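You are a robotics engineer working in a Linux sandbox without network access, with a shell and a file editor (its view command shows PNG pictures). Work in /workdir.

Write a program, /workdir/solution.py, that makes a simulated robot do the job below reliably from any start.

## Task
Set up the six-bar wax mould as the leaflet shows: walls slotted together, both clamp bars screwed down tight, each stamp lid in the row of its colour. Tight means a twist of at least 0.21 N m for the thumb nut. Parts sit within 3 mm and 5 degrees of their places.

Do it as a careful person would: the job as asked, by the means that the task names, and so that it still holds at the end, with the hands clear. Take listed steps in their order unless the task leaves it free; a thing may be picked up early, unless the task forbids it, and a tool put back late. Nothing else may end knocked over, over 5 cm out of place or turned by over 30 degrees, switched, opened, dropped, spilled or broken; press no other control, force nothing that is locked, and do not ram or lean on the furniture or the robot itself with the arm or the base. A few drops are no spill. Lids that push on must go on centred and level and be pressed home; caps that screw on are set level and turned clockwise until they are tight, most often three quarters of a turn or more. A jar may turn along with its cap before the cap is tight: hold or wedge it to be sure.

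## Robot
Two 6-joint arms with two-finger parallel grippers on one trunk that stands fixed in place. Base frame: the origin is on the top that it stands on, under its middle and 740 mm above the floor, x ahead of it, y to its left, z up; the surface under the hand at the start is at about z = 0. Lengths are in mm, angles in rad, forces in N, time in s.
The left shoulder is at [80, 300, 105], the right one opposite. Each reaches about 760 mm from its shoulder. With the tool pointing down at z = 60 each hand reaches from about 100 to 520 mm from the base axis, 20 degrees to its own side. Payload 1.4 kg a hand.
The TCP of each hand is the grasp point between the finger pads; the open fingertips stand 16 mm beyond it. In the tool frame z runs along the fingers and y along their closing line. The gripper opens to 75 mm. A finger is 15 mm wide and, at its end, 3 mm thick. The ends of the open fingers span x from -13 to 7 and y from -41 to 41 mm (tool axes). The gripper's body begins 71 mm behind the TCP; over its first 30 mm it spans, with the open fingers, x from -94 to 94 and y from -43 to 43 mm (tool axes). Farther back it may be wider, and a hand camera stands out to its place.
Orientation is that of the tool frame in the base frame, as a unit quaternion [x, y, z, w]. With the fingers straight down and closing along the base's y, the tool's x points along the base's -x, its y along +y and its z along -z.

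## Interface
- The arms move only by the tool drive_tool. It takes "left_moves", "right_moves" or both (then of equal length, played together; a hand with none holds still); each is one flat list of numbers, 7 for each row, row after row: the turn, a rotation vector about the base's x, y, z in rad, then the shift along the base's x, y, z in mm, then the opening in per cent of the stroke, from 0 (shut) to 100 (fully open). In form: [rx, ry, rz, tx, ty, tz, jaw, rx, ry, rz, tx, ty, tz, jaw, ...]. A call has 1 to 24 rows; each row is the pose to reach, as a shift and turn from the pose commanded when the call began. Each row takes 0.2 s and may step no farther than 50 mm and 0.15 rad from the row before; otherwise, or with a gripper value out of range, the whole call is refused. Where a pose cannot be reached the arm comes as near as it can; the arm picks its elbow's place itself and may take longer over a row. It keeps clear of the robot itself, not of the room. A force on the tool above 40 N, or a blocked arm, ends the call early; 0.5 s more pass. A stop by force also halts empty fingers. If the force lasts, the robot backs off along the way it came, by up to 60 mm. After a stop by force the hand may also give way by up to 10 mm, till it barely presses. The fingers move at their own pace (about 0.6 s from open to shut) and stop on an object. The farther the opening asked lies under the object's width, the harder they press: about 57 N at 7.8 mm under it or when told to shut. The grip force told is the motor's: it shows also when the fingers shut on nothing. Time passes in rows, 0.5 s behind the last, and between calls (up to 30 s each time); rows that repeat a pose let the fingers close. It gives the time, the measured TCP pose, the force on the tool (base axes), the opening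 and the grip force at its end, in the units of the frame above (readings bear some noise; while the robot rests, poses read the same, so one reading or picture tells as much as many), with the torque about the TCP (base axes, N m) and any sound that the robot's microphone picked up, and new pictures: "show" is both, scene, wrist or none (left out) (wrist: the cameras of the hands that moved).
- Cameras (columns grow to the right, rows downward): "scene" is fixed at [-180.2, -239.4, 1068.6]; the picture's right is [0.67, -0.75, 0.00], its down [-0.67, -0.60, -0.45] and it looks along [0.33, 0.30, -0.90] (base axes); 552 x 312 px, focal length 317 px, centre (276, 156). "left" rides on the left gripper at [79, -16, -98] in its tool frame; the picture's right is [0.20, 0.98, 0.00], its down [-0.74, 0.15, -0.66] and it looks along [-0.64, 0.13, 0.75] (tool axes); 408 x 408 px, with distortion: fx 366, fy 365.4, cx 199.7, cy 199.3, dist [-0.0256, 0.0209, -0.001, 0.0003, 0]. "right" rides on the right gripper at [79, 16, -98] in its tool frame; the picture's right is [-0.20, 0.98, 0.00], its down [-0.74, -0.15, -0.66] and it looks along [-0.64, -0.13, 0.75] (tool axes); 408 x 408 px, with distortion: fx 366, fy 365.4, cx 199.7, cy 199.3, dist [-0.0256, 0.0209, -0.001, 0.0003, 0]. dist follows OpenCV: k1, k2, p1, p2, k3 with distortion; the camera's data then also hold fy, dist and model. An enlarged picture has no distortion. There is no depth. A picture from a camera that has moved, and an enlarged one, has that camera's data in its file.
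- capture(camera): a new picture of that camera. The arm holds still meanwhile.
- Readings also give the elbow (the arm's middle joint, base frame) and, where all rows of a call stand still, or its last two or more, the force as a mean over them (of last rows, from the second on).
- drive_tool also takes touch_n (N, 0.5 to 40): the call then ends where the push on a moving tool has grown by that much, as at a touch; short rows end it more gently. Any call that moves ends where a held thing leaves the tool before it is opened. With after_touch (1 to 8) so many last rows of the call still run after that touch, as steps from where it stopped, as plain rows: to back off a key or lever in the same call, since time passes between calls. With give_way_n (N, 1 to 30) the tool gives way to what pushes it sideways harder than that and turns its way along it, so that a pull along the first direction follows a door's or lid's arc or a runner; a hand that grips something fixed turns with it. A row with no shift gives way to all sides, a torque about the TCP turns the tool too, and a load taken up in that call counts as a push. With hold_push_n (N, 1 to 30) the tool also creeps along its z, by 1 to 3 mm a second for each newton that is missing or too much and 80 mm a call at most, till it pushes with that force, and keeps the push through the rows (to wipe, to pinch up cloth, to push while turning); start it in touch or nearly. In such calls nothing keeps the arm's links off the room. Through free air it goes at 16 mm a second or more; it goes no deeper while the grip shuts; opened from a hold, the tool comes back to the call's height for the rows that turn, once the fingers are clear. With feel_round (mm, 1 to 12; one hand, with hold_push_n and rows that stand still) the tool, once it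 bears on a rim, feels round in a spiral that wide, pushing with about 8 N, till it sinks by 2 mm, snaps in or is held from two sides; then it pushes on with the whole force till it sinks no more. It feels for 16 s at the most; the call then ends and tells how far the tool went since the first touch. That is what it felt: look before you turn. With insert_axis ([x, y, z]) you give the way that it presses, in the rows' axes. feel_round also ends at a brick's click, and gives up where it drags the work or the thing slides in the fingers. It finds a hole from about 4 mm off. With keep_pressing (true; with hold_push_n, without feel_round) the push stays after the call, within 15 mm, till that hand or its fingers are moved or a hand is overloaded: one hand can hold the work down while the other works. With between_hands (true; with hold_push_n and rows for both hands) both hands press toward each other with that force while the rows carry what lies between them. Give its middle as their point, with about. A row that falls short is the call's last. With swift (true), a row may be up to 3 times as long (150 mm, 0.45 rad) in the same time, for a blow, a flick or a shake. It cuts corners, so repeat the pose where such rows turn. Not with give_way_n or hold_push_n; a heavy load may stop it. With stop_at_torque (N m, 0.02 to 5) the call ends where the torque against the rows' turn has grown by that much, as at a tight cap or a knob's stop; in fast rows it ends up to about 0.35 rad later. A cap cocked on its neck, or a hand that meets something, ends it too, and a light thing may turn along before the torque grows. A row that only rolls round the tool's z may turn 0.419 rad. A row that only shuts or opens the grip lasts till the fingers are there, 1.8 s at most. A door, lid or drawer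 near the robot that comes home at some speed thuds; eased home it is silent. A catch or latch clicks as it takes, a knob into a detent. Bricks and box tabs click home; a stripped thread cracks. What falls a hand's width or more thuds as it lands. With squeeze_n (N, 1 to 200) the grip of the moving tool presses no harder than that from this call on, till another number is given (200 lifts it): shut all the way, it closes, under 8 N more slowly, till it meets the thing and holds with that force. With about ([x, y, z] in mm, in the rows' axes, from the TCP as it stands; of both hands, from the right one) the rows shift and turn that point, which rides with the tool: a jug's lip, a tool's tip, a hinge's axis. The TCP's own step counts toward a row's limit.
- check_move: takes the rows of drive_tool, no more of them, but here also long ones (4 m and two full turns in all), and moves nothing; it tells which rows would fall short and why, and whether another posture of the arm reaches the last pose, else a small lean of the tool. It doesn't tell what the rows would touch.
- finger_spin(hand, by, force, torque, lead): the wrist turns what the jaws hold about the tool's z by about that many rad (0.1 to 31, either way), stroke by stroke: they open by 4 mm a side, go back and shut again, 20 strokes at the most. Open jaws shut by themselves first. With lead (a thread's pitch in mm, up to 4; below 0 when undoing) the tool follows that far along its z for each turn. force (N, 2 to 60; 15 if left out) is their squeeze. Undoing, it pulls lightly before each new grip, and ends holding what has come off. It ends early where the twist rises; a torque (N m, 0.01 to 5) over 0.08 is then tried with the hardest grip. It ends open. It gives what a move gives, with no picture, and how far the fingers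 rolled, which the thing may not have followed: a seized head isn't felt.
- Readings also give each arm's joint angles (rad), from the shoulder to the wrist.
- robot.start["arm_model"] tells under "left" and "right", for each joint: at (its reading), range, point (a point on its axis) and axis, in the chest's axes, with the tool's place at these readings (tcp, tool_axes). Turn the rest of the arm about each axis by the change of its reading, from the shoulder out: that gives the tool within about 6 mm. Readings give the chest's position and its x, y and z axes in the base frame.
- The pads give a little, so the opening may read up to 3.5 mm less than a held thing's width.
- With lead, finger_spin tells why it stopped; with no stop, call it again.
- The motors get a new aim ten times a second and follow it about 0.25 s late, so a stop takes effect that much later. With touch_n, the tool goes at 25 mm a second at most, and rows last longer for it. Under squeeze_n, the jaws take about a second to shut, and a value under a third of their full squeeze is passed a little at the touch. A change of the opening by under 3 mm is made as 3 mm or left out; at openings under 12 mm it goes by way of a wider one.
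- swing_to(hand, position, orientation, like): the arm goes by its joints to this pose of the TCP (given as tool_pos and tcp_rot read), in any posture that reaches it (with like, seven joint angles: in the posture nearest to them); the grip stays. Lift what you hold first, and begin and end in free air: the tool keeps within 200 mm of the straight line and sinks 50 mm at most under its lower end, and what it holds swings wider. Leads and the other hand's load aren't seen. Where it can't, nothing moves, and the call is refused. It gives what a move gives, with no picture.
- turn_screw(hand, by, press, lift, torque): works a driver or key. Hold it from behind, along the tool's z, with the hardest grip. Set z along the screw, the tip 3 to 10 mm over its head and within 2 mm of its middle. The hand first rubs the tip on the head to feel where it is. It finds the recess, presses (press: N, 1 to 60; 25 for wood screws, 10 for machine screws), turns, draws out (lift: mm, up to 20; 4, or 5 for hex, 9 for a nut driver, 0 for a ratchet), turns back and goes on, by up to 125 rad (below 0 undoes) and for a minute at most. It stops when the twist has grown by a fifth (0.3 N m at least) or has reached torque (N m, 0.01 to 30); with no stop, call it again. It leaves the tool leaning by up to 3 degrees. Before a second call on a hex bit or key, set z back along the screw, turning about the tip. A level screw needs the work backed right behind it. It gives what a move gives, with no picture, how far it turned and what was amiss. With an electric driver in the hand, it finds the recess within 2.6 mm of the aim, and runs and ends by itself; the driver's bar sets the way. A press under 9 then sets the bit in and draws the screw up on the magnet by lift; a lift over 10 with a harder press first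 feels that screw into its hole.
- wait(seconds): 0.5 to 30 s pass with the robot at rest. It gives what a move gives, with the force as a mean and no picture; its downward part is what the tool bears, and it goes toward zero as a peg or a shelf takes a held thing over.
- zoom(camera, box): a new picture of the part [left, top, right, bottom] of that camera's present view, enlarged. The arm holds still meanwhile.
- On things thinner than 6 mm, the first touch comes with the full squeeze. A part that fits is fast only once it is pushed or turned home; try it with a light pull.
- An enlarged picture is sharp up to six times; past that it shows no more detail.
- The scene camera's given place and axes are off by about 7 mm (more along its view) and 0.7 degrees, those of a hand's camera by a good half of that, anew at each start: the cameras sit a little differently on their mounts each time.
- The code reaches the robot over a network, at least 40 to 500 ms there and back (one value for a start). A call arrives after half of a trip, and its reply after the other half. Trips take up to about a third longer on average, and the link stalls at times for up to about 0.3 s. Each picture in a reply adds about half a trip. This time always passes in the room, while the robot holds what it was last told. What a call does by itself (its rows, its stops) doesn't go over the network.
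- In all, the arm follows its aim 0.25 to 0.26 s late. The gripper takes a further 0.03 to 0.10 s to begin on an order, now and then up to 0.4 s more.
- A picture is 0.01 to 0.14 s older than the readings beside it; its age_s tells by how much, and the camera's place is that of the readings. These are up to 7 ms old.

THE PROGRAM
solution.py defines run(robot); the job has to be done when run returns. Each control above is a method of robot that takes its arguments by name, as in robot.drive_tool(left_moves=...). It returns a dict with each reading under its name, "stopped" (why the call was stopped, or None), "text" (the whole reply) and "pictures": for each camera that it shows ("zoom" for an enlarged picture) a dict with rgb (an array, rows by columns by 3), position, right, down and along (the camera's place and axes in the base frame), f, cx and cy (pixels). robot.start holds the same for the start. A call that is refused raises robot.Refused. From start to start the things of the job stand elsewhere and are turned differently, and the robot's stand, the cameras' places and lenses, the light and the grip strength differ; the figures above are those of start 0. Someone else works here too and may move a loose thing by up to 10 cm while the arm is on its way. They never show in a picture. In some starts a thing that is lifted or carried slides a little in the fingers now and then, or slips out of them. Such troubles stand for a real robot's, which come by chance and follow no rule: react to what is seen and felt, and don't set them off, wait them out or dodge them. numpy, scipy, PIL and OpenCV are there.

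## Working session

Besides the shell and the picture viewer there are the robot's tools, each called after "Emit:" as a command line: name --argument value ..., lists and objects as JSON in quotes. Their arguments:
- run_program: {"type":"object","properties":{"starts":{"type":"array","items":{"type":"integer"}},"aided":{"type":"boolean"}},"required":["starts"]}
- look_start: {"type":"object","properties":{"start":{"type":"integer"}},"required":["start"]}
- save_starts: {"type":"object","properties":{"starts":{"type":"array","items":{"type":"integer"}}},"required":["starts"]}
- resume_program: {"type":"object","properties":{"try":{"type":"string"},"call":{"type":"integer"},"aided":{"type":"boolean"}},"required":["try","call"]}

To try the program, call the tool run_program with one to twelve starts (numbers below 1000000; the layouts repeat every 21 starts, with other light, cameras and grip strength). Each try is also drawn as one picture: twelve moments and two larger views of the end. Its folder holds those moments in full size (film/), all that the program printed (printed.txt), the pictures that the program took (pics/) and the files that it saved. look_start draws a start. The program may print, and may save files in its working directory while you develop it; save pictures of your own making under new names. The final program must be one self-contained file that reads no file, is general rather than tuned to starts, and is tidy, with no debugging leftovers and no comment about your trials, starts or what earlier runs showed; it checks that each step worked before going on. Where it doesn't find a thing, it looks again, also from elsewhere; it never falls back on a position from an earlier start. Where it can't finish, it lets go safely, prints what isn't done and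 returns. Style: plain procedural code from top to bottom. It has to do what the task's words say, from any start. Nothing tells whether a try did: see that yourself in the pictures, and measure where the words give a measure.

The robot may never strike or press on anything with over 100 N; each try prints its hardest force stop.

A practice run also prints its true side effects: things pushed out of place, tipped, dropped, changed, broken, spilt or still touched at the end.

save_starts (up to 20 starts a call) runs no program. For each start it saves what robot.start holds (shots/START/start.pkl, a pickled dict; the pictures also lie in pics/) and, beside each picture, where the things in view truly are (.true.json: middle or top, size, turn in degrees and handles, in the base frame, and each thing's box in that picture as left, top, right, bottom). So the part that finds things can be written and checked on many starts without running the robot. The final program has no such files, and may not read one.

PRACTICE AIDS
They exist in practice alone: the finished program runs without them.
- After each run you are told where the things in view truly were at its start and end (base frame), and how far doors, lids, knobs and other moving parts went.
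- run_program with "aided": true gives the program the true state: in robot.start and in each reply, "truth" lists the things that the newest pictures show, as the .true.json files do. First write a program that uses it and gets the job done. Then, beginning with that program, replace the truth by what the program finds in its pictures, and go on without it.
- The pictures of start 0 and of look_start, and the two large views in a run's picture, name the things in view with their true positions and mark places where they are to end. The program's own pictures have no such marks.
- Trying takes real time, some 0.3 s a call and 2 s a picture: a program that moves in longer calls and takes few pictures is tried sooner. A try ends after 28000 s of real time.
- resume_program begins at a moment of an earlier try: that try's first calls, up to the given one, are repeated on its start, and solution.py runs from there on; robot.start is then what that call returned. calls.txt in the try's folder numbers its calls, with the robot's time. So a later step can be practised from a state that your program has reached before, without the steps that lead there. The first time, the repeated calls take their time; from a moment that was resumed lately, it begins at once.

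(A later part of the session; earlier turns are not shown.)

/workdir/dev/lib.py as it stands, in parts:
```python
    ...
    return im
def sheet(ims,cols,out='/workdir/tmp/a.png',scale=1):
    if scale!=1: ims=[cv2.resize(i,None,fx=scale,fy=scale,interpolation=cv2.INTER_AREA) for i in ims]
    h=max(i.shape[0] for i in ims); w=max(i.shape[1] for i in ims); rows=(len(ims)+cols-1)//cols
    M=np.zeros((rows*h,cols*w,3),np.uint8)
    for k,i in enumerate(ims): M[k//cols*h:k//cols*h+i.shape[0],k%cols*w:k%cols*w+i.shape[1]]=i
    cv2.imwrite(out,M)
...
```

```bash
cd /workdir && wc -l solution.py && python3 dev/build.py tmp/check.py && cmp tmp/check.py solution.py && echo same && grep -n "truth\|open(\|note_" solution.py | head; cp solution.py tmp/final_069.py
```

```text
2077 solution.py
unused: [] twice: []
2078 lines; longest 120
same
```

Emit:
run_program --starts '[145,146,147,148,149,150,151,152,153,154,155,156]'

```text
start 145: the program ran to its end; ended at 1886 s after 1283 calls; force stops 0; side effects: none; picture: runs/070_start145/film.png
truly, at the start (base frame, mm): long mould wall middle [376.0, 412.0, 21.0], turned 0.0 degrees; long mould wall middle [376.0, 448.0, 21.0], turned 0.0 degrees; long mould wall middle [376.0, 484.0, 21.0], turned 0.0 degrees; short mould wall middle [376.0, 520.0, 18.0], turned 0.0 degrees; short mould wall middle [376.0, 556.0, 18.0], turned 0.0 degrees; short mould wall middle [376.0, 592.0, 18.0], turned 0.0 degrees; short mould wall middle [325.0, 710.0, 14.0], turned 179.0 degrees; clamp bar middle [176.0, 311.0, 6.0], turned 94.0 degrees; clamp bar middle [265.0, 182.0, 6.0], turned -90.0 degrees; stamp lid middle [528.0, -67.0, 16.0], turned -91.0 degrees; stamp lid middle [217.0, -51.0, 16.0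], turned 87.0 degrees; stamp lid middle [395.0, -146.0, 16.0], turned -78.0 degrees; stamp lid middle [400.0, -19.0, 16.0], turned -14.0 degrees; stamp lid middle [78.0, -140.0, 16.0], turned -139.0 degrees; stamp lid middle [559.0, -186.0, 16.0], turned 59.0 degrees; thumb nut middle [290.0, -90.0, 9.0], turned 88.0 degrees
truly, at the end (base frame, mm): long mould wall middle [464.0, 200.0, 27.0], turned 90.0 degrees; long mould wall middle [401.0, 200.0, 27.0], turned -90.0 degrees; long mould wall middle [338.0, 200.0, 27.0], turned -90.0 degrees; short mould wall middle [401.0, 65.0, 30.0], turned 0.0 degrees; short mould wall middle [401.0, 155.0, 30.0], turned 0.0 degrees; short mould wall middle [401.0, 244.0, 30.0], turned 0.0 degrees; short mould wall middle [402.0, 334.0, 30.0], turned -180.0 degrees; clamp bar middle [323.0, 200.0, 44.0], turned 89.0 degrees; clamp bar middle [479.0, 201.0, 44.0], turned 90.0 degrees; stamp lid middle [369.0, 290.0, 54.0], turned -90.0 degrees; stamp lid middle [433.0, 290.0, 54.0], turned 90.0 degrees; stamp lid middle [370.0, 200.0, 54.0], turned -89.0 degrees; stamp lid middle [432.0, 200.0, 54.0], turned -90.0 degrees; stamp lid middle [432.0, 110.0, 54.0], turned -90.0 degrees; stamp lid middle [370.0, 109.0, 54.0], turned 90.0 degrees; thumb nut middle [479.0, 200.0, 58.0], turned 53.0 degrees
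The mould is set up.

start 146: the program ran to its end; ended at 2285 s after 1962 calls; force stops 0; side effects: none; picture: runs/070_start146/film.png
truly, at the start (base frame, mm): long mould wall middle [376.0, 212.0, 21.0], turned 0.0 degrees; long mould wall middle [376.0, 248.0, 21.0], turned 0.0 degrees; long mould wall middle [376.0, 284.0, 21.0], turned 0.0 degrees; short mould wall middle [376.0, 320.0, 18.0], turned 0.0 degrees; short mould wall middle [376.0, 356.0, 18.0], turned 0.0 degrees; short mould wall middle [415.0, 508.0, 14.0], turned -141.0 degrees; short mould wall middle [376.0, 428.0, 18.0], turned 0.0 degrees; clamp bar middle [198.0, 11.0, 6.0], turned -91.0 degrees; clamp bar middle [247.0, 4.0, 6.0], turned -89.0 degrees; stamp lid middle [475.0, -258.0, 16.0], turned -91.0 degrees; stamp lid middle [362.0, -360.0, 16.0], turned -4.0 degrees; stamp lid middle [203.0, -288.0, 16.0], turned 19.0 degrees; stamp lid middle [309.0, -245.0, 16.0], turned -80.0 degrees; stamp lid middle [393.0, -250.0, 16.0], turned -90.0 degrees; stamp lid middle [501.0, -428.0, 16.0], turned -179.0 degrees; thumb nut middle [128.0, -68.0, 9.0], turned -81.0 degrees
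truly, at the end (base frame, mm): long mould wall middle [464.0, 0.0, 27.0], turned -90.0 degrees; long mould wall middle [338.0, 0.0, 27.0], turned -90.0 degrees; long mould wall middle [401.0, 0.0, 27.0], turned -90.0 degrees; short mould wall middle [401.0, -45.0, 30.0], turned 0.0 degrees; short mould wall middle [401.0, 45.0, 30.0], turned 0.0 degrees; short mould wall middle [401.0, -135.0, 30.0], turned -180.0 degrees; short mould wall middle [401.0, 135.0, 30.0], turned 0.0 degrees; clamp bar middle [479.0, 1.0, 44.0], turned -90.0 degrees; clamp bar middle [323.0, 0.0, 44.0], turned -90.0 degrees; stamp lid middle [370.0, 90.0, 54.0], turned -90.0 degrees; stamp lid middle [433.0, 91.0, 54.0], turned 90.0 degrees; stamp lid middle [369.0, 0.0, 54.0], turned 90.0 degrees; stamp lid middle [433.0, 0.0, 54.0], turned -90.0 degrees; stamp lid middle [432.0, -90.0, 54.0], turned -90.0 degrees; stamp lid middle [369.0, -90.0, 54.0], turned -90.0 degrees; thumb nut middle [479.0, 0.0, 59.0], turned -24.0 degrees
The mould is set up.

start 147: the program ran to its end; ended at 2116 s after 1120 calls; force stops 0; side effects: none; picture: runs/070_start147/film.png
truly, at the start (base frame, mm): long mould wall middle [376.0, 412.0, 21.0], turned 0.0 degrees; long mould wall middle [376.0, 448.0, 21.0], turned 0.0 degrees; long mould wall middle [376.0, 484.0, 21.0], turned 0.0 degrees; short mould wall middle [195.0, 479.0, 14.0], turned 90.0 degrees; short mould wall middle [524.0, 248.0, 14.0], turned -86.0 degrees; short mould wall middle [425.0, 728.0, 14.0], turned -38.0 degrees; clamp bar middle [207.0, 194.0, 6.0], turned -92.0 degrees; clamp bar middle [254.0, 187.0, 6.0], turned -90.0 degrees; stamp lid middle [465.0, -47.0, 16.0], turned -87.0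 degrees; stamp lid middle [120.0, 108.0, 16.0], turned -74.0 degrees; stamp lid middle [308.0, -273.0, 16.0], turned 102.0 degrees; stamp lid middle [71.0, -137.0, 16.0], turned -152.0 degrees; stamp lid middle [339.0, -57.0, 16.0], turned -62.0 degrees; stamp lid middle [576.0, -173.0, 16.0], turned -131.0 degrees; thumb nut middle [234.0, -39.0, 9.0], turned 11.0 degrees; leaflet middle [650.0, 113.0, 133.0], turned -89.0 degrees
truly, at the end (base frame, mm): long mould wall middle [464.0, 200.0, 27.0], turned 90.0 degrees; long mould wall middle [401.0, 200.0, 27.0], turned -90.0 degrees; long mould wall middle [338.0, 200.0, 27.0], turned -90.0 degrees; short mould wall middle [401.0, 65.0, 30.0], turned 0.0 degrees; short mould wall middle [401.0, 245.0, 30.0], turned 180.0 degrees; short mould wall middle [401.0, 155.0, 30.0], turned 0.0 degrees; short mould wall middle [401.0, 335.0, 30.0], turned 180.0 degrees; clamp bar middle [323.0, 201.0, 44.0], turned -90.0 degrees; clamp bar middle [479.0, 201.0, 44.0], turned 90.0 degrees; stamp lid middle [369.0, 290.0, 54.0], turned -90.0 degrees; stamp lid middle [432.0, 290.0, 54.0], turned 90.0 degrees; stamp lid middle [369.0, 200.0, 54.0], turned 90.0 degrees; stamp lid middle [433.0, 201.0, 54.0], turned 90.0 degrees; stamp lid middle [432.0, 110.0, 54.0], turned -90.0 degrees; stamp lid middle [369.0, 110.0, 54.0], turned -90.0 degrees; thumb nut middle [323.0, 200.0, 59.0], turned -145.0 degrees
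The mould is set up.

start 148: the program ran to its end; ended at 2050 s after 1699 calls; force stops 0; side effects: none; picture: runs/070_start148/film.png
truly, at the start (base frame, mm): long mould wall middle [376.0, 212.0, 21.0], turned 0.0 degrees; long mould wall middle [376.0, 248.0, 21.0], turned 0.0 degrees; long mould wall middle [376.0, 284.0, 21.0], turned 0.0 degrees; short mould wall middle [376.0, 320.0, 18.0], turned 0.0 degrees; short mould wall middle [376.0, 356.0, 18.0], turned 0.0 degrees; short mould wall middle [376.0, 428.0, 18.0], turned 0.0 degrees; clamp bar middle [113.0, 40.0, 6.0], turned 97.0 degrees; clamp bar middle [225.0, 31.0, 6.0], turned -88.0 degrees; stamp lid middle [485.0, -266.0, 16.0], turned -89.0 degrees; stamp lid middle [441.0, -428.0, 16.0], turned 63.0 degrees; stamp lid middle [221.0, -476.0, 16.0], turned 85.0 degrees; stamp lid middle [175.0, -173.0, 16.0], turned -11.0 degrees; stamp lid middle [405.0, -294.0, 16.0], turned -95.0 degrees; stamp lid middle [582.0, -349.0, 16.0], turned 72.0 degrees; thumb nut middle [230.0, -260.0, 9.0], turned -27.0 degrees; thumb nut middle [35.0, -116.0, 9.0], turned -76.0 degrees
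truly, at the end (base frame, mm): long mould wall middle [464.0, 0.0, 27.0], turned -90.0 degrees; long mould wall middle [338.0, 0.0, 27.0], turned -90.0 degrees; long mould wall middle [401.0, 0.0, 27.0], turned -90.0 degrees; short mould wall middle [401.0, 46.0, 30.0], turned 0.0 degrees; short mould wall middle [400.0, 136.0, 30.0], turned 0.0 degrees; short mould wall middle [401.0, -45.0, 30.0], turned -180.0 degrees; short mould wall middle [400.0, -134.0, 30.0], turned 0.0 degrees; clamp bar middle [323.0, 0.0, 44.0], turned 90.0 degrees; clamp bar middle [479.0, 1.0, 44.0], turned -90.0 degrees; stamp lid middle [369.0, 90.0, 54.0], turned -90.0 degrees; stamp lid middle [433.0, 91.0, 54.0], turned 90.0 degrees; stamp lid middle [369.0, 0.0, 54.0], turned 90.0 degrees; stamp lid middle [432.0, 1.0, 54.0], turned -90.0 degrees; stamp lid middle [432.0, -89.0, 54.0], turned -90.0 degrees; stamp lid middle [369.0, -90.0, 54.0], turned 90.0 degrees; thumb nut middle [479.0, 0.0, 59.0], turned -76.0 degrees
The mould is set up.

start 149: the program ran to its end; ended at 2394 s after 1265 calls; force stops 0; side effects: none; picture: runs/070_start149/film.png
truly, at the start (base frame, mm): long mould wall middle [376.0, 412.0, 21.0], turned 0.0 degrees; long mould wall middle [376.0, 448.0, 21.0], turned 0.0 degrees; long mould wall middle [376.0, 484.0, 21.0], turned 0.0 degrees; short mould wall middle [376.0, 520.0, 18.0], turned 0.0 degrees; short mould wall middle [334.0, 374.0, 14.0], turned -178.0 degrees; short mould wall middle [468.0, 714.0, 14.0], turned 32.0 degrees; short mould wall middle [376.0, 628.0, 18.0], turned 0.0 degrees; clamp bar middle [162.0, 313.0, 6.0], turned 98.0 degrees; clamp bar middle [251.0, 155.0, 6.0], turned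 101.0 degrees; stamp lid middle [621.0, -146.0, 16.0], turned 83.0 degrees; stamp lid middle [141.0, -92.0, 16.0], turned 75.0 degrees; stamp lid middle [296.0, -135.0, 16.0], turned 2.0 degrees; stamp lid middle [468.0, -89.0, 16.0], turned -26.0 degrees; stamp lid middle [405.0, -217.0, 16.0], turned -66.0 degrees; thumb nut middle [365.0, -62.0, 9.0], turned 174.0 degrees; thumb nut middle [109.0, 72.0, 9.0], turned -163.0 degrees
truly, at the end (base frame, mm): long mould wall middle [464.0, 200.0, 27.0], turned 90.0 degrees; long mould wall middle [401.0, 200.0, 27.0], turned -90.0 degrees; long mould wall middle [338.0, 200.0, 27.0], turned -90.0 degrees; short mould wall middle [402.0, 65.0, 30.0], turned 0.0 degrees; short mould wall middle [402.0, 335.0, 30.0], turned -180.0 degrees; short mould wall middle [402.0, 245.0, 30.0], turned 0.0 degrees; short mould wall middle [401.0, 155.0, 30.0], turned 0.0 degrees; clamp bar middle [323.0, 199.0, 44.0], turned -90.0 degrees; clamp bar middle [479.0, 199.0, 44.0], turned -90.0 degrees; stamp lid middle [369.0, 289.0, 54.0], turned -90.0 degrees; stamp lid middle [433.0, 290.0, 54.0], turned -90.0 degrees; stamp lid middle [433.0, 199.0, 54.0], turned 90.0 degrees; stamp lid middle [370.0, 200.0, 54.0], turned 90.0 degrees; stamp lid middle [370.0, 110.0, 54.0], turned -90.0 degrees; stamp lid middle [433.0, 109.0, 54.0], turned -90.0 degrees; thumb nut middle [479.0, 200.0, 58.0], turned -166.0 degrees
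The mould is set up.

start 150: the program ran to its end; ended at 2054 s after 1260 calls; force stops 0; side effects: none; picture: runs/070_start150/film.png
truly, at the start (base frame, mm): long mould wall middle [376.0, 412.0, 21.0], turned 0.0 degrees; long mould wall middle [376.0, 448.0, 21.0], turned 0.0 degrees; long mould wall middle [376.0, 484.0, 21.0], turned 0.0 degrees; short mould wall middle [437.0, 698.0, 14.0], turned 168.0 degrees; short mould wall middle [376.0, 556.0, 18.0], turned 0.0 degrees; short mould wall middle [376.0, 592.0, 18.0], turned 0.0 degrees; short mould wall middle [376.0, 628.0, 18.0], turned 0.0 degrees; clamp bar middle [206.0, 195.0, 6.0], turned -91.0 degrees; clamp bar middle [261.0, 136.0, 6.0], turned -87.0 degrees; stamp lid middle [197.0, -259.0, 16.0], turned -112.0 degrees; stamp lid middle [374.0, -191.0, 16.0], turned -105.0 degrees; stamp lid middle [193.0, -129.0, 16.0], turned -148.0 degrees; stamp lid middle [362.0, -41.0, 16.0], turned -111.0 degrees; stamp lid middle [540.0, -205.0, 16.0], turned 159.0 degrees; thumb nut middle [199.0, -28.0, 9.0], turned -54.0 degrees; thumb nut middle [129.0, 151.0, 9.0], turned -148.0 degrees
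truly, at the end (base frame, mm): long mould wall middle [464.0, 200.0, 27.0], turned 90.0 degrees; long mould wall middle [401.0, 200.0, 27.0], turned -90.0 degrees; long mould wall middle [338.0, 200.0, 27.0], turned -90.0 degrees; short mould wall middle [401.0, 334.0, 30.0], turned -180.0 degrees; short mould wall middle [402.0, 65.0, 30.0], turned 0.0 degrees; short mould wall middle [401.0, 155.0, 30.0], turned 0.0 degrees; short mould wall middle [401.0, 244.0, 30.0], turned 0.0 degrees; clamp bar middle [479.0, 201.0, 44.0], turned -90.0 degrees; clamp bar middle [323.0, 200.0, 44.0], turned 90.0 degrees; stamp lid middle [432.0, 290.0, 54.0], turned -90.0 degrees; stamp lid middle [369.0, 290.0, 54.0], turned -90.0 degrees; stamp lid middle [369.0, 200.0, 54.0], turned -90.0 degrees; stamp lid middle [433.0, 200.0, 54.0], turned -90.0 degrees; stamp lid middle [433.0, 110.0, 54.0], turned -90.0 degrees; stamp lid middle [370.0, 110.0, 54.0], turned -90.0 degrees; thumb nut middle [479.0, 200.0, 59.0], turned -2.0 degrees
The mould is set up.

start 151: the program ran to its end; ended at 2221 s after 1416 calls; force stops 0; side effects: none; picture: runs/070_start151/film.png
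truly, at the start (base frame, mm): long mould wall middle [376.0, 212.0, 21.0], turned 0.0 degrees; long mould wall middle [376.0, 248.0, 21.0], turned 0.0 degrees; long mould wall middle [376.0, 284.0, 21.0], turned 0.0 degrees; short mould wall middle [305.0, 520.0, 14.0], turned -139.0 degrees; short mould wall middle [376.0, 356.0, 18.0], turned 0.0 degrees; short mould wall middle [376.0, 392.0, 18.0], turned 0.0 degrees; short mould wall middle [376.0, 428.0, 18.0], turned 0.0 degrees; clamp bar middle [185.0, 13.0, 6.0], turned -86.0 degrees; clamp bar middle [106.0, -43.0, 6.0], turned -98.0 degrees; stamp lid middle [383.0, -412.0, 16.0], turned 4.0 degrees; stamp lid middle [278.0, -417.0, 16.0], turned -84.0 degrees; stamp lid middle [654.0, -266.0, 16.0], turned -112.0 degrees; stamp lid middle [306.0, -240.0, 16.0], turned 95.0 degrees; stamp lid middle [397.0, -265.0, 16.0], turned -102.0 degrees; stamp lid middle [575.0, -396.0, 16.0], turned 48.0 degrees; thumb nut middle [250.0, 24.0, 9.0], turned 171.0 degrees
truly, at the end (base frame, mm): long mould wall middle [464.0, 0.0, 27.0], turned -90.0 degrees; long mould wall middle [338.0, 0.0, 27.0], turned -90.0 degrees; long mould wall middle [401.0, 0.0, 27.0], turned -90.0 degrees; short mould wall middle [401.0, 45.0, 30.0], turned 180.0 degrees; short mould wall middle [401.0, -45.0, 30.0], turned 0.0 degrees; short mould wall middle [401.0, 135.0, 30.0], turned 0.0 degrees; short mould wall middle [401.0, -135.0, 30.0], turned 0.0 degrees; clamp bar middle [479.0, -1.0, 44.0], turned -90.0 degrees; clamp bar middle [323.0, -1.0, 44.0], turned -90.0 degrees; stamp lid middle [433.0, 90.0, 54.0], turned 90.0 degrees; stamp lid middle [369.0, 90.0, 54.0], turned -90.0 degrees; stamp lid middle [370.0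, 0.0, 54.0], turned -90.0 degrees; stamp lid middle [433.0, 0.0, 54.0], turned -90.0 degrees; stamp lid middle [433.0, -90.0, 54.0], turned -90.0 degrees; stamp lid middle [370.0, -89.0, 54.0], turned 90.0 degrees; thumb nut middle [479.0, 0.0, 59.0], turned 149.0 degrees
The mould is set up.

start 152: the program ran to its end; ended at 2203 s after 1028 calls; force stops 0; side effects: none; picture: runs/070_start152/film.png
truly, at the start (base frame, mm): long mould wall middle [376.0, 212.0, 21.0], turned 0.0 degrees; long mould wall middle [376.0, 248.0, 21.0], turned 0.0 degrees; long mould wall middle [376.0, 284.0, 21.0], turned 0.0 degrees; short mould wall middle [376.0, 320.0, 18.0], turned 0.0 degrees; short mould wall middle [376.0, 356.0, 18.0], turned 0.0 degrees; short mould wall middle [376.0, 392.0, 18.0], turned 0.0 degrees; short mould wall middle [309.0, 551.0, 14.0], turned -154.0 degrees; clamp bar middle [134.0, 58.0, 6.0], turned 98.0 degrees; clamp bar middle [262.0, -17.0, 6.0], turned -91.0 degrees; stamp lid middle [598.0, -287.0, 16.0], turned 47.0 degrees; stamp lid middle [324.0, -483.0, 16.0], turned 160.0 degrees; stamp lid middle [422.0, -386.0, 16.0], turned -2.0 degrees; stamp lid middle [323.0, -230.0, 16.0], turned 146.0 degrees; stamp lid middle [461.0, -257.0, 16.0], turned -120.0 degrees; stamp lid middle [482.0, -492.0, 16.0], turned -176.0 degrees; thumb nut middle [234.0, -316.0, 9.0], turned -130.0 degrees
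truly, at the end (base frame, mm): long mould wall middle [464.0, 0.0, 27.0], turned -90.0 degrees; long mould wall middle [338.0, 0.0, 27.0], turned -90.0 degrees; long mould wall middle [401.0, 0.0, 27.0], turned -90.0 degrees; short mould wall middle [400.0, -44.0, 30.0], turned 0.0 degrees; short mould wall middle [401.0, 46.0, 30.0], turned 0.0 degrees; short mould wall middle [401.0, 135.0, 30.0], turned 0.0 degrees; short mould wall middle [400.0, -134.0, 30.0], turned 180.0 degrees; clamp bar middle [323.0, 0.0, 44.0], turned 90.0 degrees; clamp bar middle [479.0, 1.0, 44.0], turned -91.0 degrees; stamp lid middle [370.0, 90.0, 54.0], turned 90.0 degrees; stamp lid middle [432.0, 90.0, 54.0], turned -90.0 degrees; stamp lid middle [432.0, 0.0, 54.0], turned -90.0 degrees; stamp lid middle [369.0, 0.0, 54.0], turned 90.0 degrees; stamp lid middle [432.0, -89.0, 54.0], turned -89.0 degrees; stamp lid middle [369.0, -89.0, 54.0], turned 90.0 degrees; thumb nut middle [323.0, 0.0, 59.0], turned 1.0 degrees
The mould is set up.

start 153: the program ran to its end; ended at 2088 s after 1488 calls; force stops 0; side effects: none; picture: runs/070_start153/film.png
truly, at the start (base frame, mm): long mould wall middle [376.0, 212.0, 21.0], turned 0.0 degrees; long mould wall middle [376.0, 248.0, 21.0], turned 0.0 degrees; long mould wall middle [376.0, 284.0, 21.0], turned 0.0 degrees; short mould wall middle [376.0, 320.0, 18.0], turned 0.0 degrees; short mould wall middle [347.0, 509.0, 14.0], turned -138.0 degrees; short mould wall middle [376.0, 392.0, 18.0], turned 0.0 degrees; short mould wall middle [376.0, 428.0, 18.0], turned 0.0 degrees; clamp bar middle [165.0, 72.0, 6.0], turned -91.0 degrees; clamp bar middle [228.0, 6.0, 6.0], turned -90.0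 degrees; stamp lid middle [466.0, -245.0, 16.0], turned -1.0 degrees; stamp lid middle [283.0, -368.0, 16.0], turned 67.0 degrees; stamp lid middle [384.0, -402.0, 16.0], turned -93.0 degrees; stamp lid middle [356.0, -240.0, 16.0], turned 86.0 degrees; stamp lid middle [129.0, -172.0, 16.0], turned -5.0 degrees; stamp lid middle [667.0, -392.0, 16.0], turned 141.0 degrees; thumb nut middle [224.0, -252.0, 9.0], turned 108.0 degrees
truly, at the end (base frame, mm): long mould wall middle [464.0, 0.0, 27.0], turned -90.0 degrees; long mould wall middle [338.0, 0.0, 27.0], turned -90.0 degrees; long mould wall middle [401.0, 0.0, 27.0], turned -90.0 degrees; short mould wall middle [401.0, 135.0, 30.0], turned -180.0 degrees; short mould wall middle [401.0, 45.0, 30.0], turned 0.0 degrees; short mould wall middle [401.0, -135.0, 30.0], turned 0.0 degrees; clamp bar middle [323.0, -1.0, 44.0], turned -90.0 degrees; clamp bar middle [479.0, -1.0, 44.0], turned -90.0 degrees; stamp lid middle [432.0, 90.0, 54.0], turned 90.0 degrees; stamp lid middle [369.0, 90.0, 54.0], turned -90.0 degrees; stamp lid middle [369.0, 0.0, 54.0], turned -90.0 degrees; stamp lid middle [432.0, 0.0, 54.0], turned 90.0 degrees; stamp lid middle [432.0, -90.0, 54.0], turned -90.0 degrees; stamp lid middle [369.0, -91.0, 54.0], turned -90.0 degrees; thumb nut middle [479.0, 0.0, 58.0], turned 178.0 degrees; thumb nut middle [323.0, 0.0, 58.0], turned 111.0 degrees
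The mould is set up.

start 154: the program ran to its end; ended at 1995 s after 1415 calls; force stops 0; side effects: none; picture: runs/070_start154/film.png
truly, at the start (base frame, mm): long mould wall middle [376.0, 212.0, 21.0], turned 0.0 degrees; long mould wall middle [376.0, 248.0, 21.0], turned 0.0 degrees; long mould wall middle [376.0, 284.0, 21.0], turned 0.0 degrees; short mould wall middle [484.0, 503.0, 14.0], turned 173.0 degrees; short mould wall middle [376.0, 356.0, 18.0], turned 0.0 degrees; short mould wall middle [376.0, 392.0, 18.0], turned 0.0 degrees; short mould wall middle [376.0, 428.0, 18.0], turned 0.0 degrees; clamp bar middle [177.0, 27.0, 6.0], turned -90.0 degrees; clamp bar middle [245.0, 2.0, 6.0], turned -93.0 degrees; stamp lid middle [303.0, -252.0, 16.0], turned 63.0 degrees; stamp lid middle [187.0, -395.0, 16.0], turned 67.0 degrees; stamp lid middle [375.0, -374.0, 16.0], turned -76.0 degrees; stamp lid middle [148.0, -203.0, 16.0], turned 2.0 degrees; stamp lid middle [460.0, -259.0, 16.0], turned -30.0 degrees; stamp lid middle [549.0, -398.0, 16.0], turned -26.0 degrees; thumb nut middle [303.0, -367.0, 9.0], turned 84.0 degrees
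truly, at the end (base frame, mm): long mould wall middle [464.0, 0.0, 27.0], turned -90.0 degrees; long mould wall middle [338.0, 0.0, 27.0], turned -90.0 degrees; long mould wall middle [401.0, 0.0, 27.0], turned -90.0 degrees; short mould wall middle [402.0, 135.0, 30.0], turned 180.0 degrees; short mould wall middle [402.0, -44.0, 30.0], turned 0.0 degrees; short mould wall middle [402.0, 45.0, 30.0], turned 0.0 degrees; short mould wall middle [401.0, -134.0, 30.0], turned 0.0 degrees; clamp bar middle [479.0, 1.0, 44.0], turned -90.0 degrees; clamp bar middle [323.0, -1.0, 44.0], turned -90.0 degrees; stamp lid middle [433.0, 90.0, 54.0], turned 90.0 degrees; stamp lid middle [370.0, 90.0, 54.0], turned 90.0 degrees; stamp lid middle [432.0, 0.0, 54.0], turned -90.0 degrees; stamp lid middle [369.0, 1.0, 54.0], turned 90.0 degrees; stamp lid middle [432.0, -89.0, 54.0], turned -90.0 degrees; stamp lid middle [370.0, -89.0, 54.0], turned 90.0 degrees; thumb nut middle [479.0, 0.0, 58.0], turned 48.0 degrees
The mould is set up.

start 155: the program ran to its end; ended at 1941 s after 1177 calls; force stops 0; side effects: none; picture: runs/070_start155/film.png
truly, at the start (base frame, mm): long mould wall middle [376.0, 412.0, 21.0], turned 0.0 degrees; long mould wall middle [376.0, 448.0, 21.0], turned 0.0 degrees; long mould wall middle [376.0, 484.0, 21.0], turned 0.0 degrees; short mould wall middle [397.0, 707.0, 14.0], turned 140.0 degrees; clamp bar middle [119.0, 65.0, 6.0], turned 89.0 degrees; clamp bar middle [248.0, 220.0, 6.0], turned -90.0 degrees; stamp lid middle [494.0, -27.0, 16.0], turned -82.0 degrees; stamp lid middle [347.0, -161.0, 16.0], turned -166.0 degrees; stamp lid middle [315.0, -261.0, 16.0], turned -2.0 degrees; stamp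 lid middle [274.0, -35.0, 16.0], turned -16.0 degrees; stamp lid middle [378.0, -22.0, 16.0], turned 102.0 degrees; stamp lid middle [646.0, -90.0, 16.0], turned -5.0 degrees; thumb nut middle [183.0, -169.0, 9.0], turned 4.0 degrees; leaflet middle [659.0, 172.0, 133.0], turned -92.0 degrees
truly, at the end (base frame, mm): long mould wall middle [464.0, 200.0, 27.0], turned 90.0 degrees; long mould wall middle [401.0, 200.0, 27.0], turned -90.0 degrees; long mould wall middle [338.0, 200.0, 27.0], turned -90.0 degrees; short mould wall middle [402.0, 335.0, 30.0], turned 180.0 degrees; short mould wall middle [402.0, 65.0, 30.0], turned 0.0 degrees; short mould wall middle [402.0, 155.0, 30.0], turned 0.0 degrees; short mould wall middle [402.0, 245.0, 30.0], turned 0.0 degrees; clamp bar middle [323.0, 200.0, 44.0], turned 90.0 degrees; clamp bar middle [479.0, 201.0, 44.0], turned 90.0 degrees; stamp lid middle [433.0, 290.0, 54.0], turned 90.0 degrees; stamp lid middle [370.0, 289.0, 54.0], turned -90.0 degrees; stamp lid middle [370.0, 200.0, 54.0], turned 91.0 degrees; stamp lid middle [433.0, 200.0, 54.0], turned -90.0 degrees; stamp lid middle [433.0, 110.0, 54.0], turned -89.0 degrees; stamp lid middle [370.0, 110.0, 54.0], turned 91.0 degrees; thumb nut middle [479.0, 200.0, 58.0], turned 53.0 degrees
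The mould is set up.

start 156: the program ran to its end; ended at 2054 s after 1589 calls; force stops 0; side effects: none; picture: runs/070_start156/film.png
truly, at the start (base frame, mm): long mould wall middle [376.0, 212.0, 21.0], turned 0.0 degrees; long mould wall middle [376.0, 248.0, 21.0], turned 0.0 degrees; long mould wall middle [376.0, 284.0, 21.0], turned 0.0 degrees; short mould wall middle [376.0, 320.0, 18.0], turned 0.0 degrees; short mould wall middle [147.0, 155.0, 14.0], turned 73.0 degrees; short mould wall middle [376.0, 392.0, 18.0], turned 0.0 degrees; short mould wall middle [376.0, 428.0, 18.0], turned 0.0 degrees; clamp bar middle [215.0, 22.0, 6.0], turned -90.0 degrees; clamp bar middle [262.0, 8.0, 6.0], turned -91.0 degrees; stamp lid middle [283.0, -416.0, 16.0], turned -177.0 degrees; stamp lid middle [162.0, -383.0, 16.0], turned -173.0 degrees; stamp lid middle [520.0, -389.0, 16.0], turned -75.0 degrees; stamp lid middle [257.0, -214.0, 16.0], turned -41.0 degrees; stamp lid middle [379.0, -235.0, 16.0], turned -88.0 degrees; stamp lid middle [529.0, -273.0, 16.0], turned 91.0 degrees; thumb nut middle [58.0, -173.0, 9.0], turned -145.0 degrees
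truly, at the end (base frame, mm): long mould wall middle [464.0, 0.0, 27.0], turned -90.0 degrees; short mould wall middle [402.0, -45.0, 30.0], turned 0.0 degrees; short mould wall middle [402.0, 45.0, 30.0], turned 0.0 degrees; short mould wall middle [402.0, 135.0, 30.0], turned 0.0 degrees; clamp bar middle [323.0, 1.0, 44.0], turned -90.0 degrees; clamp bar middle [479.0, 0.0, 44.0], turned -90.0 degrees; stamp lid middle [433.0, 90.0, 54.0], turned -90.0 degrees; stamp lid middle [369.0, 90.0, 54.0], turned 90.0 degrees; stamp lid middle [370.0, 0.0, 54.0], turned -90.0 degrees; stamp lid middle [433.0, 1.0, 54.0], turned -90.0 degrees; stamp lid middle [433.0, -90.0, 54.0], turned 90.0 degrees; thumb nut middle [479.0, 0.0, 59.0], turned 30.0 degrees
The mould is set up.
```

```bash
cd /workdir && ls runs/070_start145 runs/070_start145/film | head -40; cat dev/ends.py; cat tmp/mm.py
```

```text
runs/070_start145:
calls.txt
film
film.png
pics
printed.txt
solution.py

runs/070_start145/film:
00_0s.png
01_49s.png
02_100s.png
03_167s.png
04_258s.png
05_435s.png
06_667s.png
07_825s.png
08_1020s.png
09_1260s.png
10_1552s.png
11_1886s.png
"""ends.py run-prefix: for each try, the last hand picture's companion: end scene crop round the mould"""
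import sys,json,glob; sys.path.insert(0,'/workdir/dev')
from lib import *
ims=[]
for r in sorted(glob.glob(f'/workdir/runs/{sys.argv[1]}_start*')):
    im=cv2.imread(sorted(glob.glob(r+'/film/11_*.png'))[0]); 
    cam=json.load(open(r+'/pics/000_scene.json'))
    if not ims: print(im.shape,list(cam))
    ims.append(label(im,r.split('/')[-1]))
sheet(ims[:4],2)
import sys,cv2,numpy as np
out=sys.argv[1]; cols=int(sys.argv[2]); sc=float(sys.argv[3]); fs=sys.argv[4:]
ims=[cv2.imread(f) for f in fs]
ims=[cv2.resize(i,None,fx=sc,fy=sc,interpolation=cv2.INTER_CUBIC if sc>1 else cv2.INTER_AREA) for i in ims]
h=max(i.shape[0] for i in ims); w=max(i.shape[1] for i in ims)
rows=(len(ims)+cols-1)//cols
M=np.zeros((rows*h,cols*w,3),np.uint8)
for k,i in enumerate(ims):
    cv2.putText(i,fs[k].split('/')[-1][:-4],(3,12),0,0.45,(0,255,255),1)
    M[k//cols*h:k//cols*h+i.shape[0],k%cols*w:k%cols*w+i.shape[1]]=i
cv2.imwrite(out,M)
```

View /workdir/runs/070_start156/film.png

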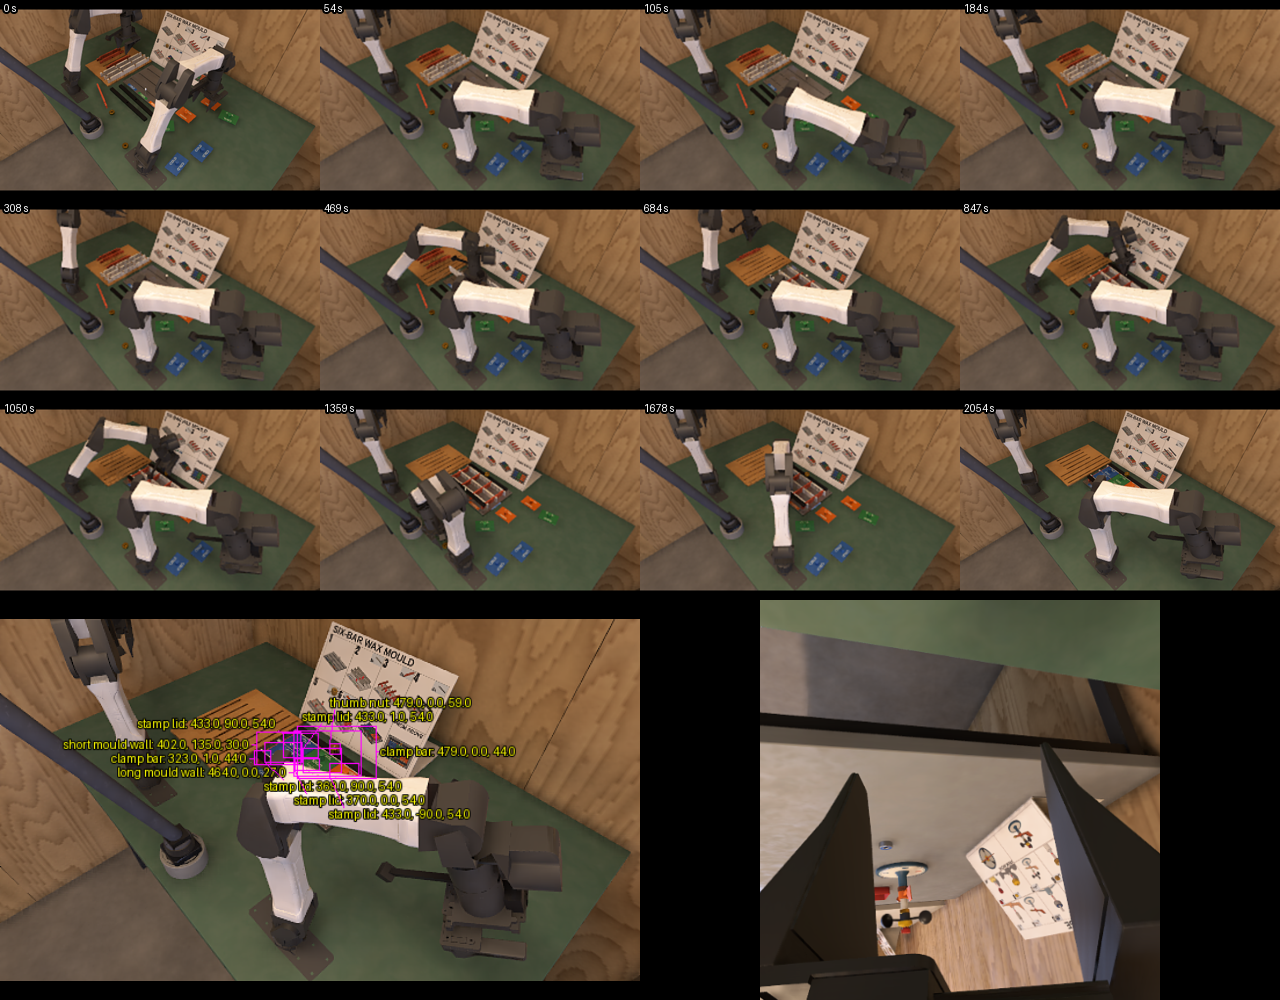

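```bash
cd /workdir && for s in 145 156; do ls runs/070_start$s/pics | wc -l; ls runs/070_start$s/pics/*.png | sort -V | tail -5; tail -12 runs/070_start$s/calls.txt | cut -c1-150; done; sed -n '/^def run/,$p' solution.py; cat src/m_main.py | head -150
```

```text
320
runs/070_start145/pics/1320_left.png
runs/070_start145/pics/1324_left.png
runs/070_start145/pics/1330_left.png
runs/070_start145/pics/1333_left.png
runs/070_start145/pics/1349_left.png
1272 1863.8 s drive_tool
1273 1866.7 s drive_tool
1274 1869.5 s drive_tool
1275 1871.8 s drive_tool
1276 1872.8 s drive_tool
1277 1874.1 s drive_tool
1278 1876.5 s drive_tool
1279 1878.3 s drive_tool
1280 1879.7 s drive_tool
1281 1880.8 s wait
1282 1881.0 s capture
1283 1885.9 s drive_tool
342
runs/070_start156/pics/1630_right.png
runs/070_start156/pics/1634_right.png
runs/070_start156/pics/1641_right.png
runs/070_start156/pics/1644_right.png
runs/070_start156/pics/1656_right.png
1578 2030.8 s drive_tool
1579 2033.7 s drive_tool
1580 2035.8 s drive_tool
1581 2036.8 s drive_tool
1582 2038.0 s drive_tool
1583 2039.8 s drive_tool
1584 2042.7 s drive_tool
1585 2045.0 s drive_tool
1586 2046.0 s wait
1587 2046.1 s capture
1588 2052.2 s drive_tool
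1589 2053.8 s drive_tool
def run(robot):
    job = {"robot": robot, "arms": [new_arm(robot, hand) for hand in HANDS], "mould": MODELS["plate"], "things": []}
    suppose(job, flat(300, 0))
    try:
        build(job)
    except robot.Refused as refusal:
        print("The robot refused a call:", refusal)
    for arm in job["arms"]:
        if arm["held"] is not None:
            put_aside(job, arm)
        park(job, arm)
    done = [thing["kind"] for thing in job["things"] if thing["set"]]
    left = [f"{count - done.count(kind)} x {kind}" for kind, count in STOCK.items() if done.count(kind) < count]
    print("Not in place: " + ", ".join(left) if left else "The mould is set up.")


# ---------------------------------------------------------------- the job

def seated(job, arm, thing, goal):
    """Looks from the side whether the part is in its place. False if two views show it askew, None if unclear."""
    kind, model, misses = thing["kind"], MODELS[thing["kind"]], 0
    for distance in (240, 190, 300):
        place = job["plate"] @ goal
        view = view_of(job, arm, carry(place, (0, 0, 10)), (distance, 270, 340), yaw_of(place) + 90 * DEG)
        mould = None if view is None else sight_mould(job, view, [(model, place)])
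        if mould is not None:
            seat, others = mould @ goal, [(job["mould"], mould)]
            home = fit([view], model, seat, doubt(seat, seat, [1, 0.7, 0.5], [2, 0.2, 0.4]), others)
            askew = fit([view], model, raised(seat, 3), doubt(seat, seat, [1, 0.7, 2], [2, 0.8, 0.4]), others)
            found = home if home["met"] > askew["met"] - 0.06 else askew
            miss = carry(inverse(mould) @ found["T"], part_points(kind)) - carry(goal, part_points(kind))
            note_("seen %.2f %.2f" % (home["met"], askew["met"]), found["count"], miss.mean(0), "top %.1f" % miss[:, 2].max())
            if found["met"] > 0.6 and miss[:, 2].max() < 3 and np.linalg.norm(miss.mean(0)[:2]) < 3:
                return True
            if found["met"] > 0.6:
                thing["T"] = levelled(job["plate"] @ inverse(mould) @ found["T"], goal[2, 3] + 5)
                misses += 1
            if misses == 2:
                return False
    return None


def put_in(job, arm, end):
    """Brings the held part to its place in the mould and checks it. None if it was lost or had to be put aside."""
    thing, goal = arm["held"], inverse(job["plate"]) @ end
    kind = thing["kind"]
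    for _ in range(3):
        if not bring(job, arm, end):
            break
        if PUT[kind](job, arm, goal):
            back_off(job, arm, WIDTHS[kind] + (12 if kind == "nut" else 8))
            thing["level"] = None
            return kind == "nut" or seated(job, arm, thing, goal) is not False
        glide(job, arm, above(arm, tool_of(arm), 60), 10)
    put_aside(job, arm)
    return None


def choices(job, kind, colours):
    """Groups of parts that may fill a place: one that lies askew in it, else the upright ones, then each fallen one."""
    loose = [thing for thing in job["things"] if not thing["set"]]
    things = [thing for thing in loose if (part_of(thing["kind"]), thing["colours"]) == (kind, colours)]
    upright = [thing for thing in things if thing["kind"] == kind]
    askew = [thing for thing in upright if thing["level"] is None]
    fallen = [[thing] for thing in things if thing["kind"] in FALLEN]
    return [askew] if askew else [group for group in [upright] + fallen if group]


def plan(job, kind, colours, goal):
    """The next move toward filling this place. Where there is none, the parts are looked for anew from elsewhere."""
    searches = [(380, True), (310, False), (430, True), (340, False)]
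    while True:
        groups = choices(job, kind, colours)
        move = next(filter(None, (next_move(job, things, goal) for things in groups)), None)
        if move is not None or not searches:
            return move
        forget(job, sum(groups, []))
        search(job, None, *searches.pop(0))


def make_move(job, move):
    """True if the part is in its place, False if it stands elsewhere, None if it has to be looked for."""
    arm, thing = move["arm"], move["thing"]
    thing["T"] = move["start"]
    outcome = pick(job, arm, thing, move["grasp"])
    if not outcome:
        arm["failed"].append(move["start"] @ move["grasp"])
        return outcome
    if move["relay"]:
        return False if set_down(job, arm, [move["end"]]) else None
    if thing["kind"] in FALLEN:
        if part_of(thing["kind"]) in WALLS:
            hand_over(job, arm)
        else:
            set_down(job, arm, [move["end"]])
        return None
    if thing["kind"] == "nut" and abs(move["grasp"][2, 1]) > 0.01:
        return False if put_aside(job, arm) else None
    return put_in(job, arm, move["end"])


def fill(job, kind, colours, goal):
    """Gets a part of this kind and colour into this place of the mould. False if that can't be done."""
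    for _ in range(20):
        move = plan(job, kind, colours, goal)
        if move is None:
            return False
        note_move(job, move, goal)
        thing, outcome = move["thing"], make_move(job, move)
        note_outcome(job, move, outcome)
        if outcome is None and kind != "nut" and np.linalg.norm(gap(thing["T"], job["plate"] @ goal)[:2]) < 25:
            thing["level"] = None
            outcome = seated(job, move["arm"], thing, goal)
        if outcome:
            thing["T"], thing["set"] = job["plate"] @ goal, True
            job["mould"] = join([job["mould"], placed(MODELS[kind], goal)])
            return True
        if outcome is None:
            forget(job, [thing])
            search(job, thing["T"][:3, 3] * [1, 1, 0])
    return False


def places(job):
    """The leaflet's steps: kind, colours and pose in the plate's frame of each part."""
    across = 90 * DEG
    walls = [("long wall", flat(x, 0, GROOVE_FLOOR, across)) for x in GROOVES[::-1]]
    walls += [("short wall", flat(0, y, PLATE_TOP)) for y in NOTCHES]
    clamps = [(kind, flat(x, 0, z, across)) for kind, z in (("bar", BAR_SEAT), ("nut", NUT_SEAT)) for x in STUDS[::-1]]
    rows = list(zip(ROWS, job["rows"]))
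    lids = [("lid", colours, flat(x, y, LID_SEAT, across)) for x in (31.5, -31.5) for y, colours in rows]
    return [(kind, LOOKS[kind][0], goal) for kind, goal in walls + clamps] + lids


def build(job):
    """Does the leaflet's steps in their order, as far as it can."""
    for step in places(job) if survey(job) else ():
        if not fill(job, *step):
            break


def run(robot):
    job = {"robot": robot, "arms": [new_arm(robot, hand) for hand in HANDS], "mould": MODELS["plate"], "things": []}
    suppose(job, flat(300, 0))
    try:
        build(job)
    except robot.Refused as refusal:
        print("The robot refused a call:", refusal)
    for arm in job["arms"]:
        if arm["held"] is not None:
            put_aside(job, arm)
        park(job, arm)
    done = [thing["kind"] for thing in job["things"] if thing["set"]]
    left = [f"{count - done.count(kind)} x {kind}" for kind, count in STOCK.items() if done.count(kind) < count]
    print("Not in place: " + ", ".join(left) if left else "The mould is set up.")
```

```bash
cd /workdir && cat > dev/lasts.py <<'E'
"""lasts.py run-prefix: the last hand picture of each try"""
import sys,glob,re,cv2,numpy as np
ims=[]
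for r in sorted(glob.glob(f'/workdir/runs/{sys.argv[1]}_start*')):
    fs=sorted([f for f in glob.glob(r+'/pics/*.png') if 'scene' not in f],key=lambda f:int(f.split('/')[-1].split('_')[0]))
    im=cv2.imread(fs[-int(sys.argv[2]) if len(sys.argv)>2 else -1]); im=cv2.resize(im,(408,408))
    cv2.putText(im,r.split('/')[-1],(3,14),0,0.5,(0,255,255),1); ims.append(im)
while len(ims)%4: ims.append(0*ims[0])
cv2.imwrite('/workdir/tmp/a.png',np.vstack([np.hstack(ims[i:i+4]) for i in range(0,len(ims),4)]))
E
python3 dev/lasts.py 070
```

```text
(no output)
```

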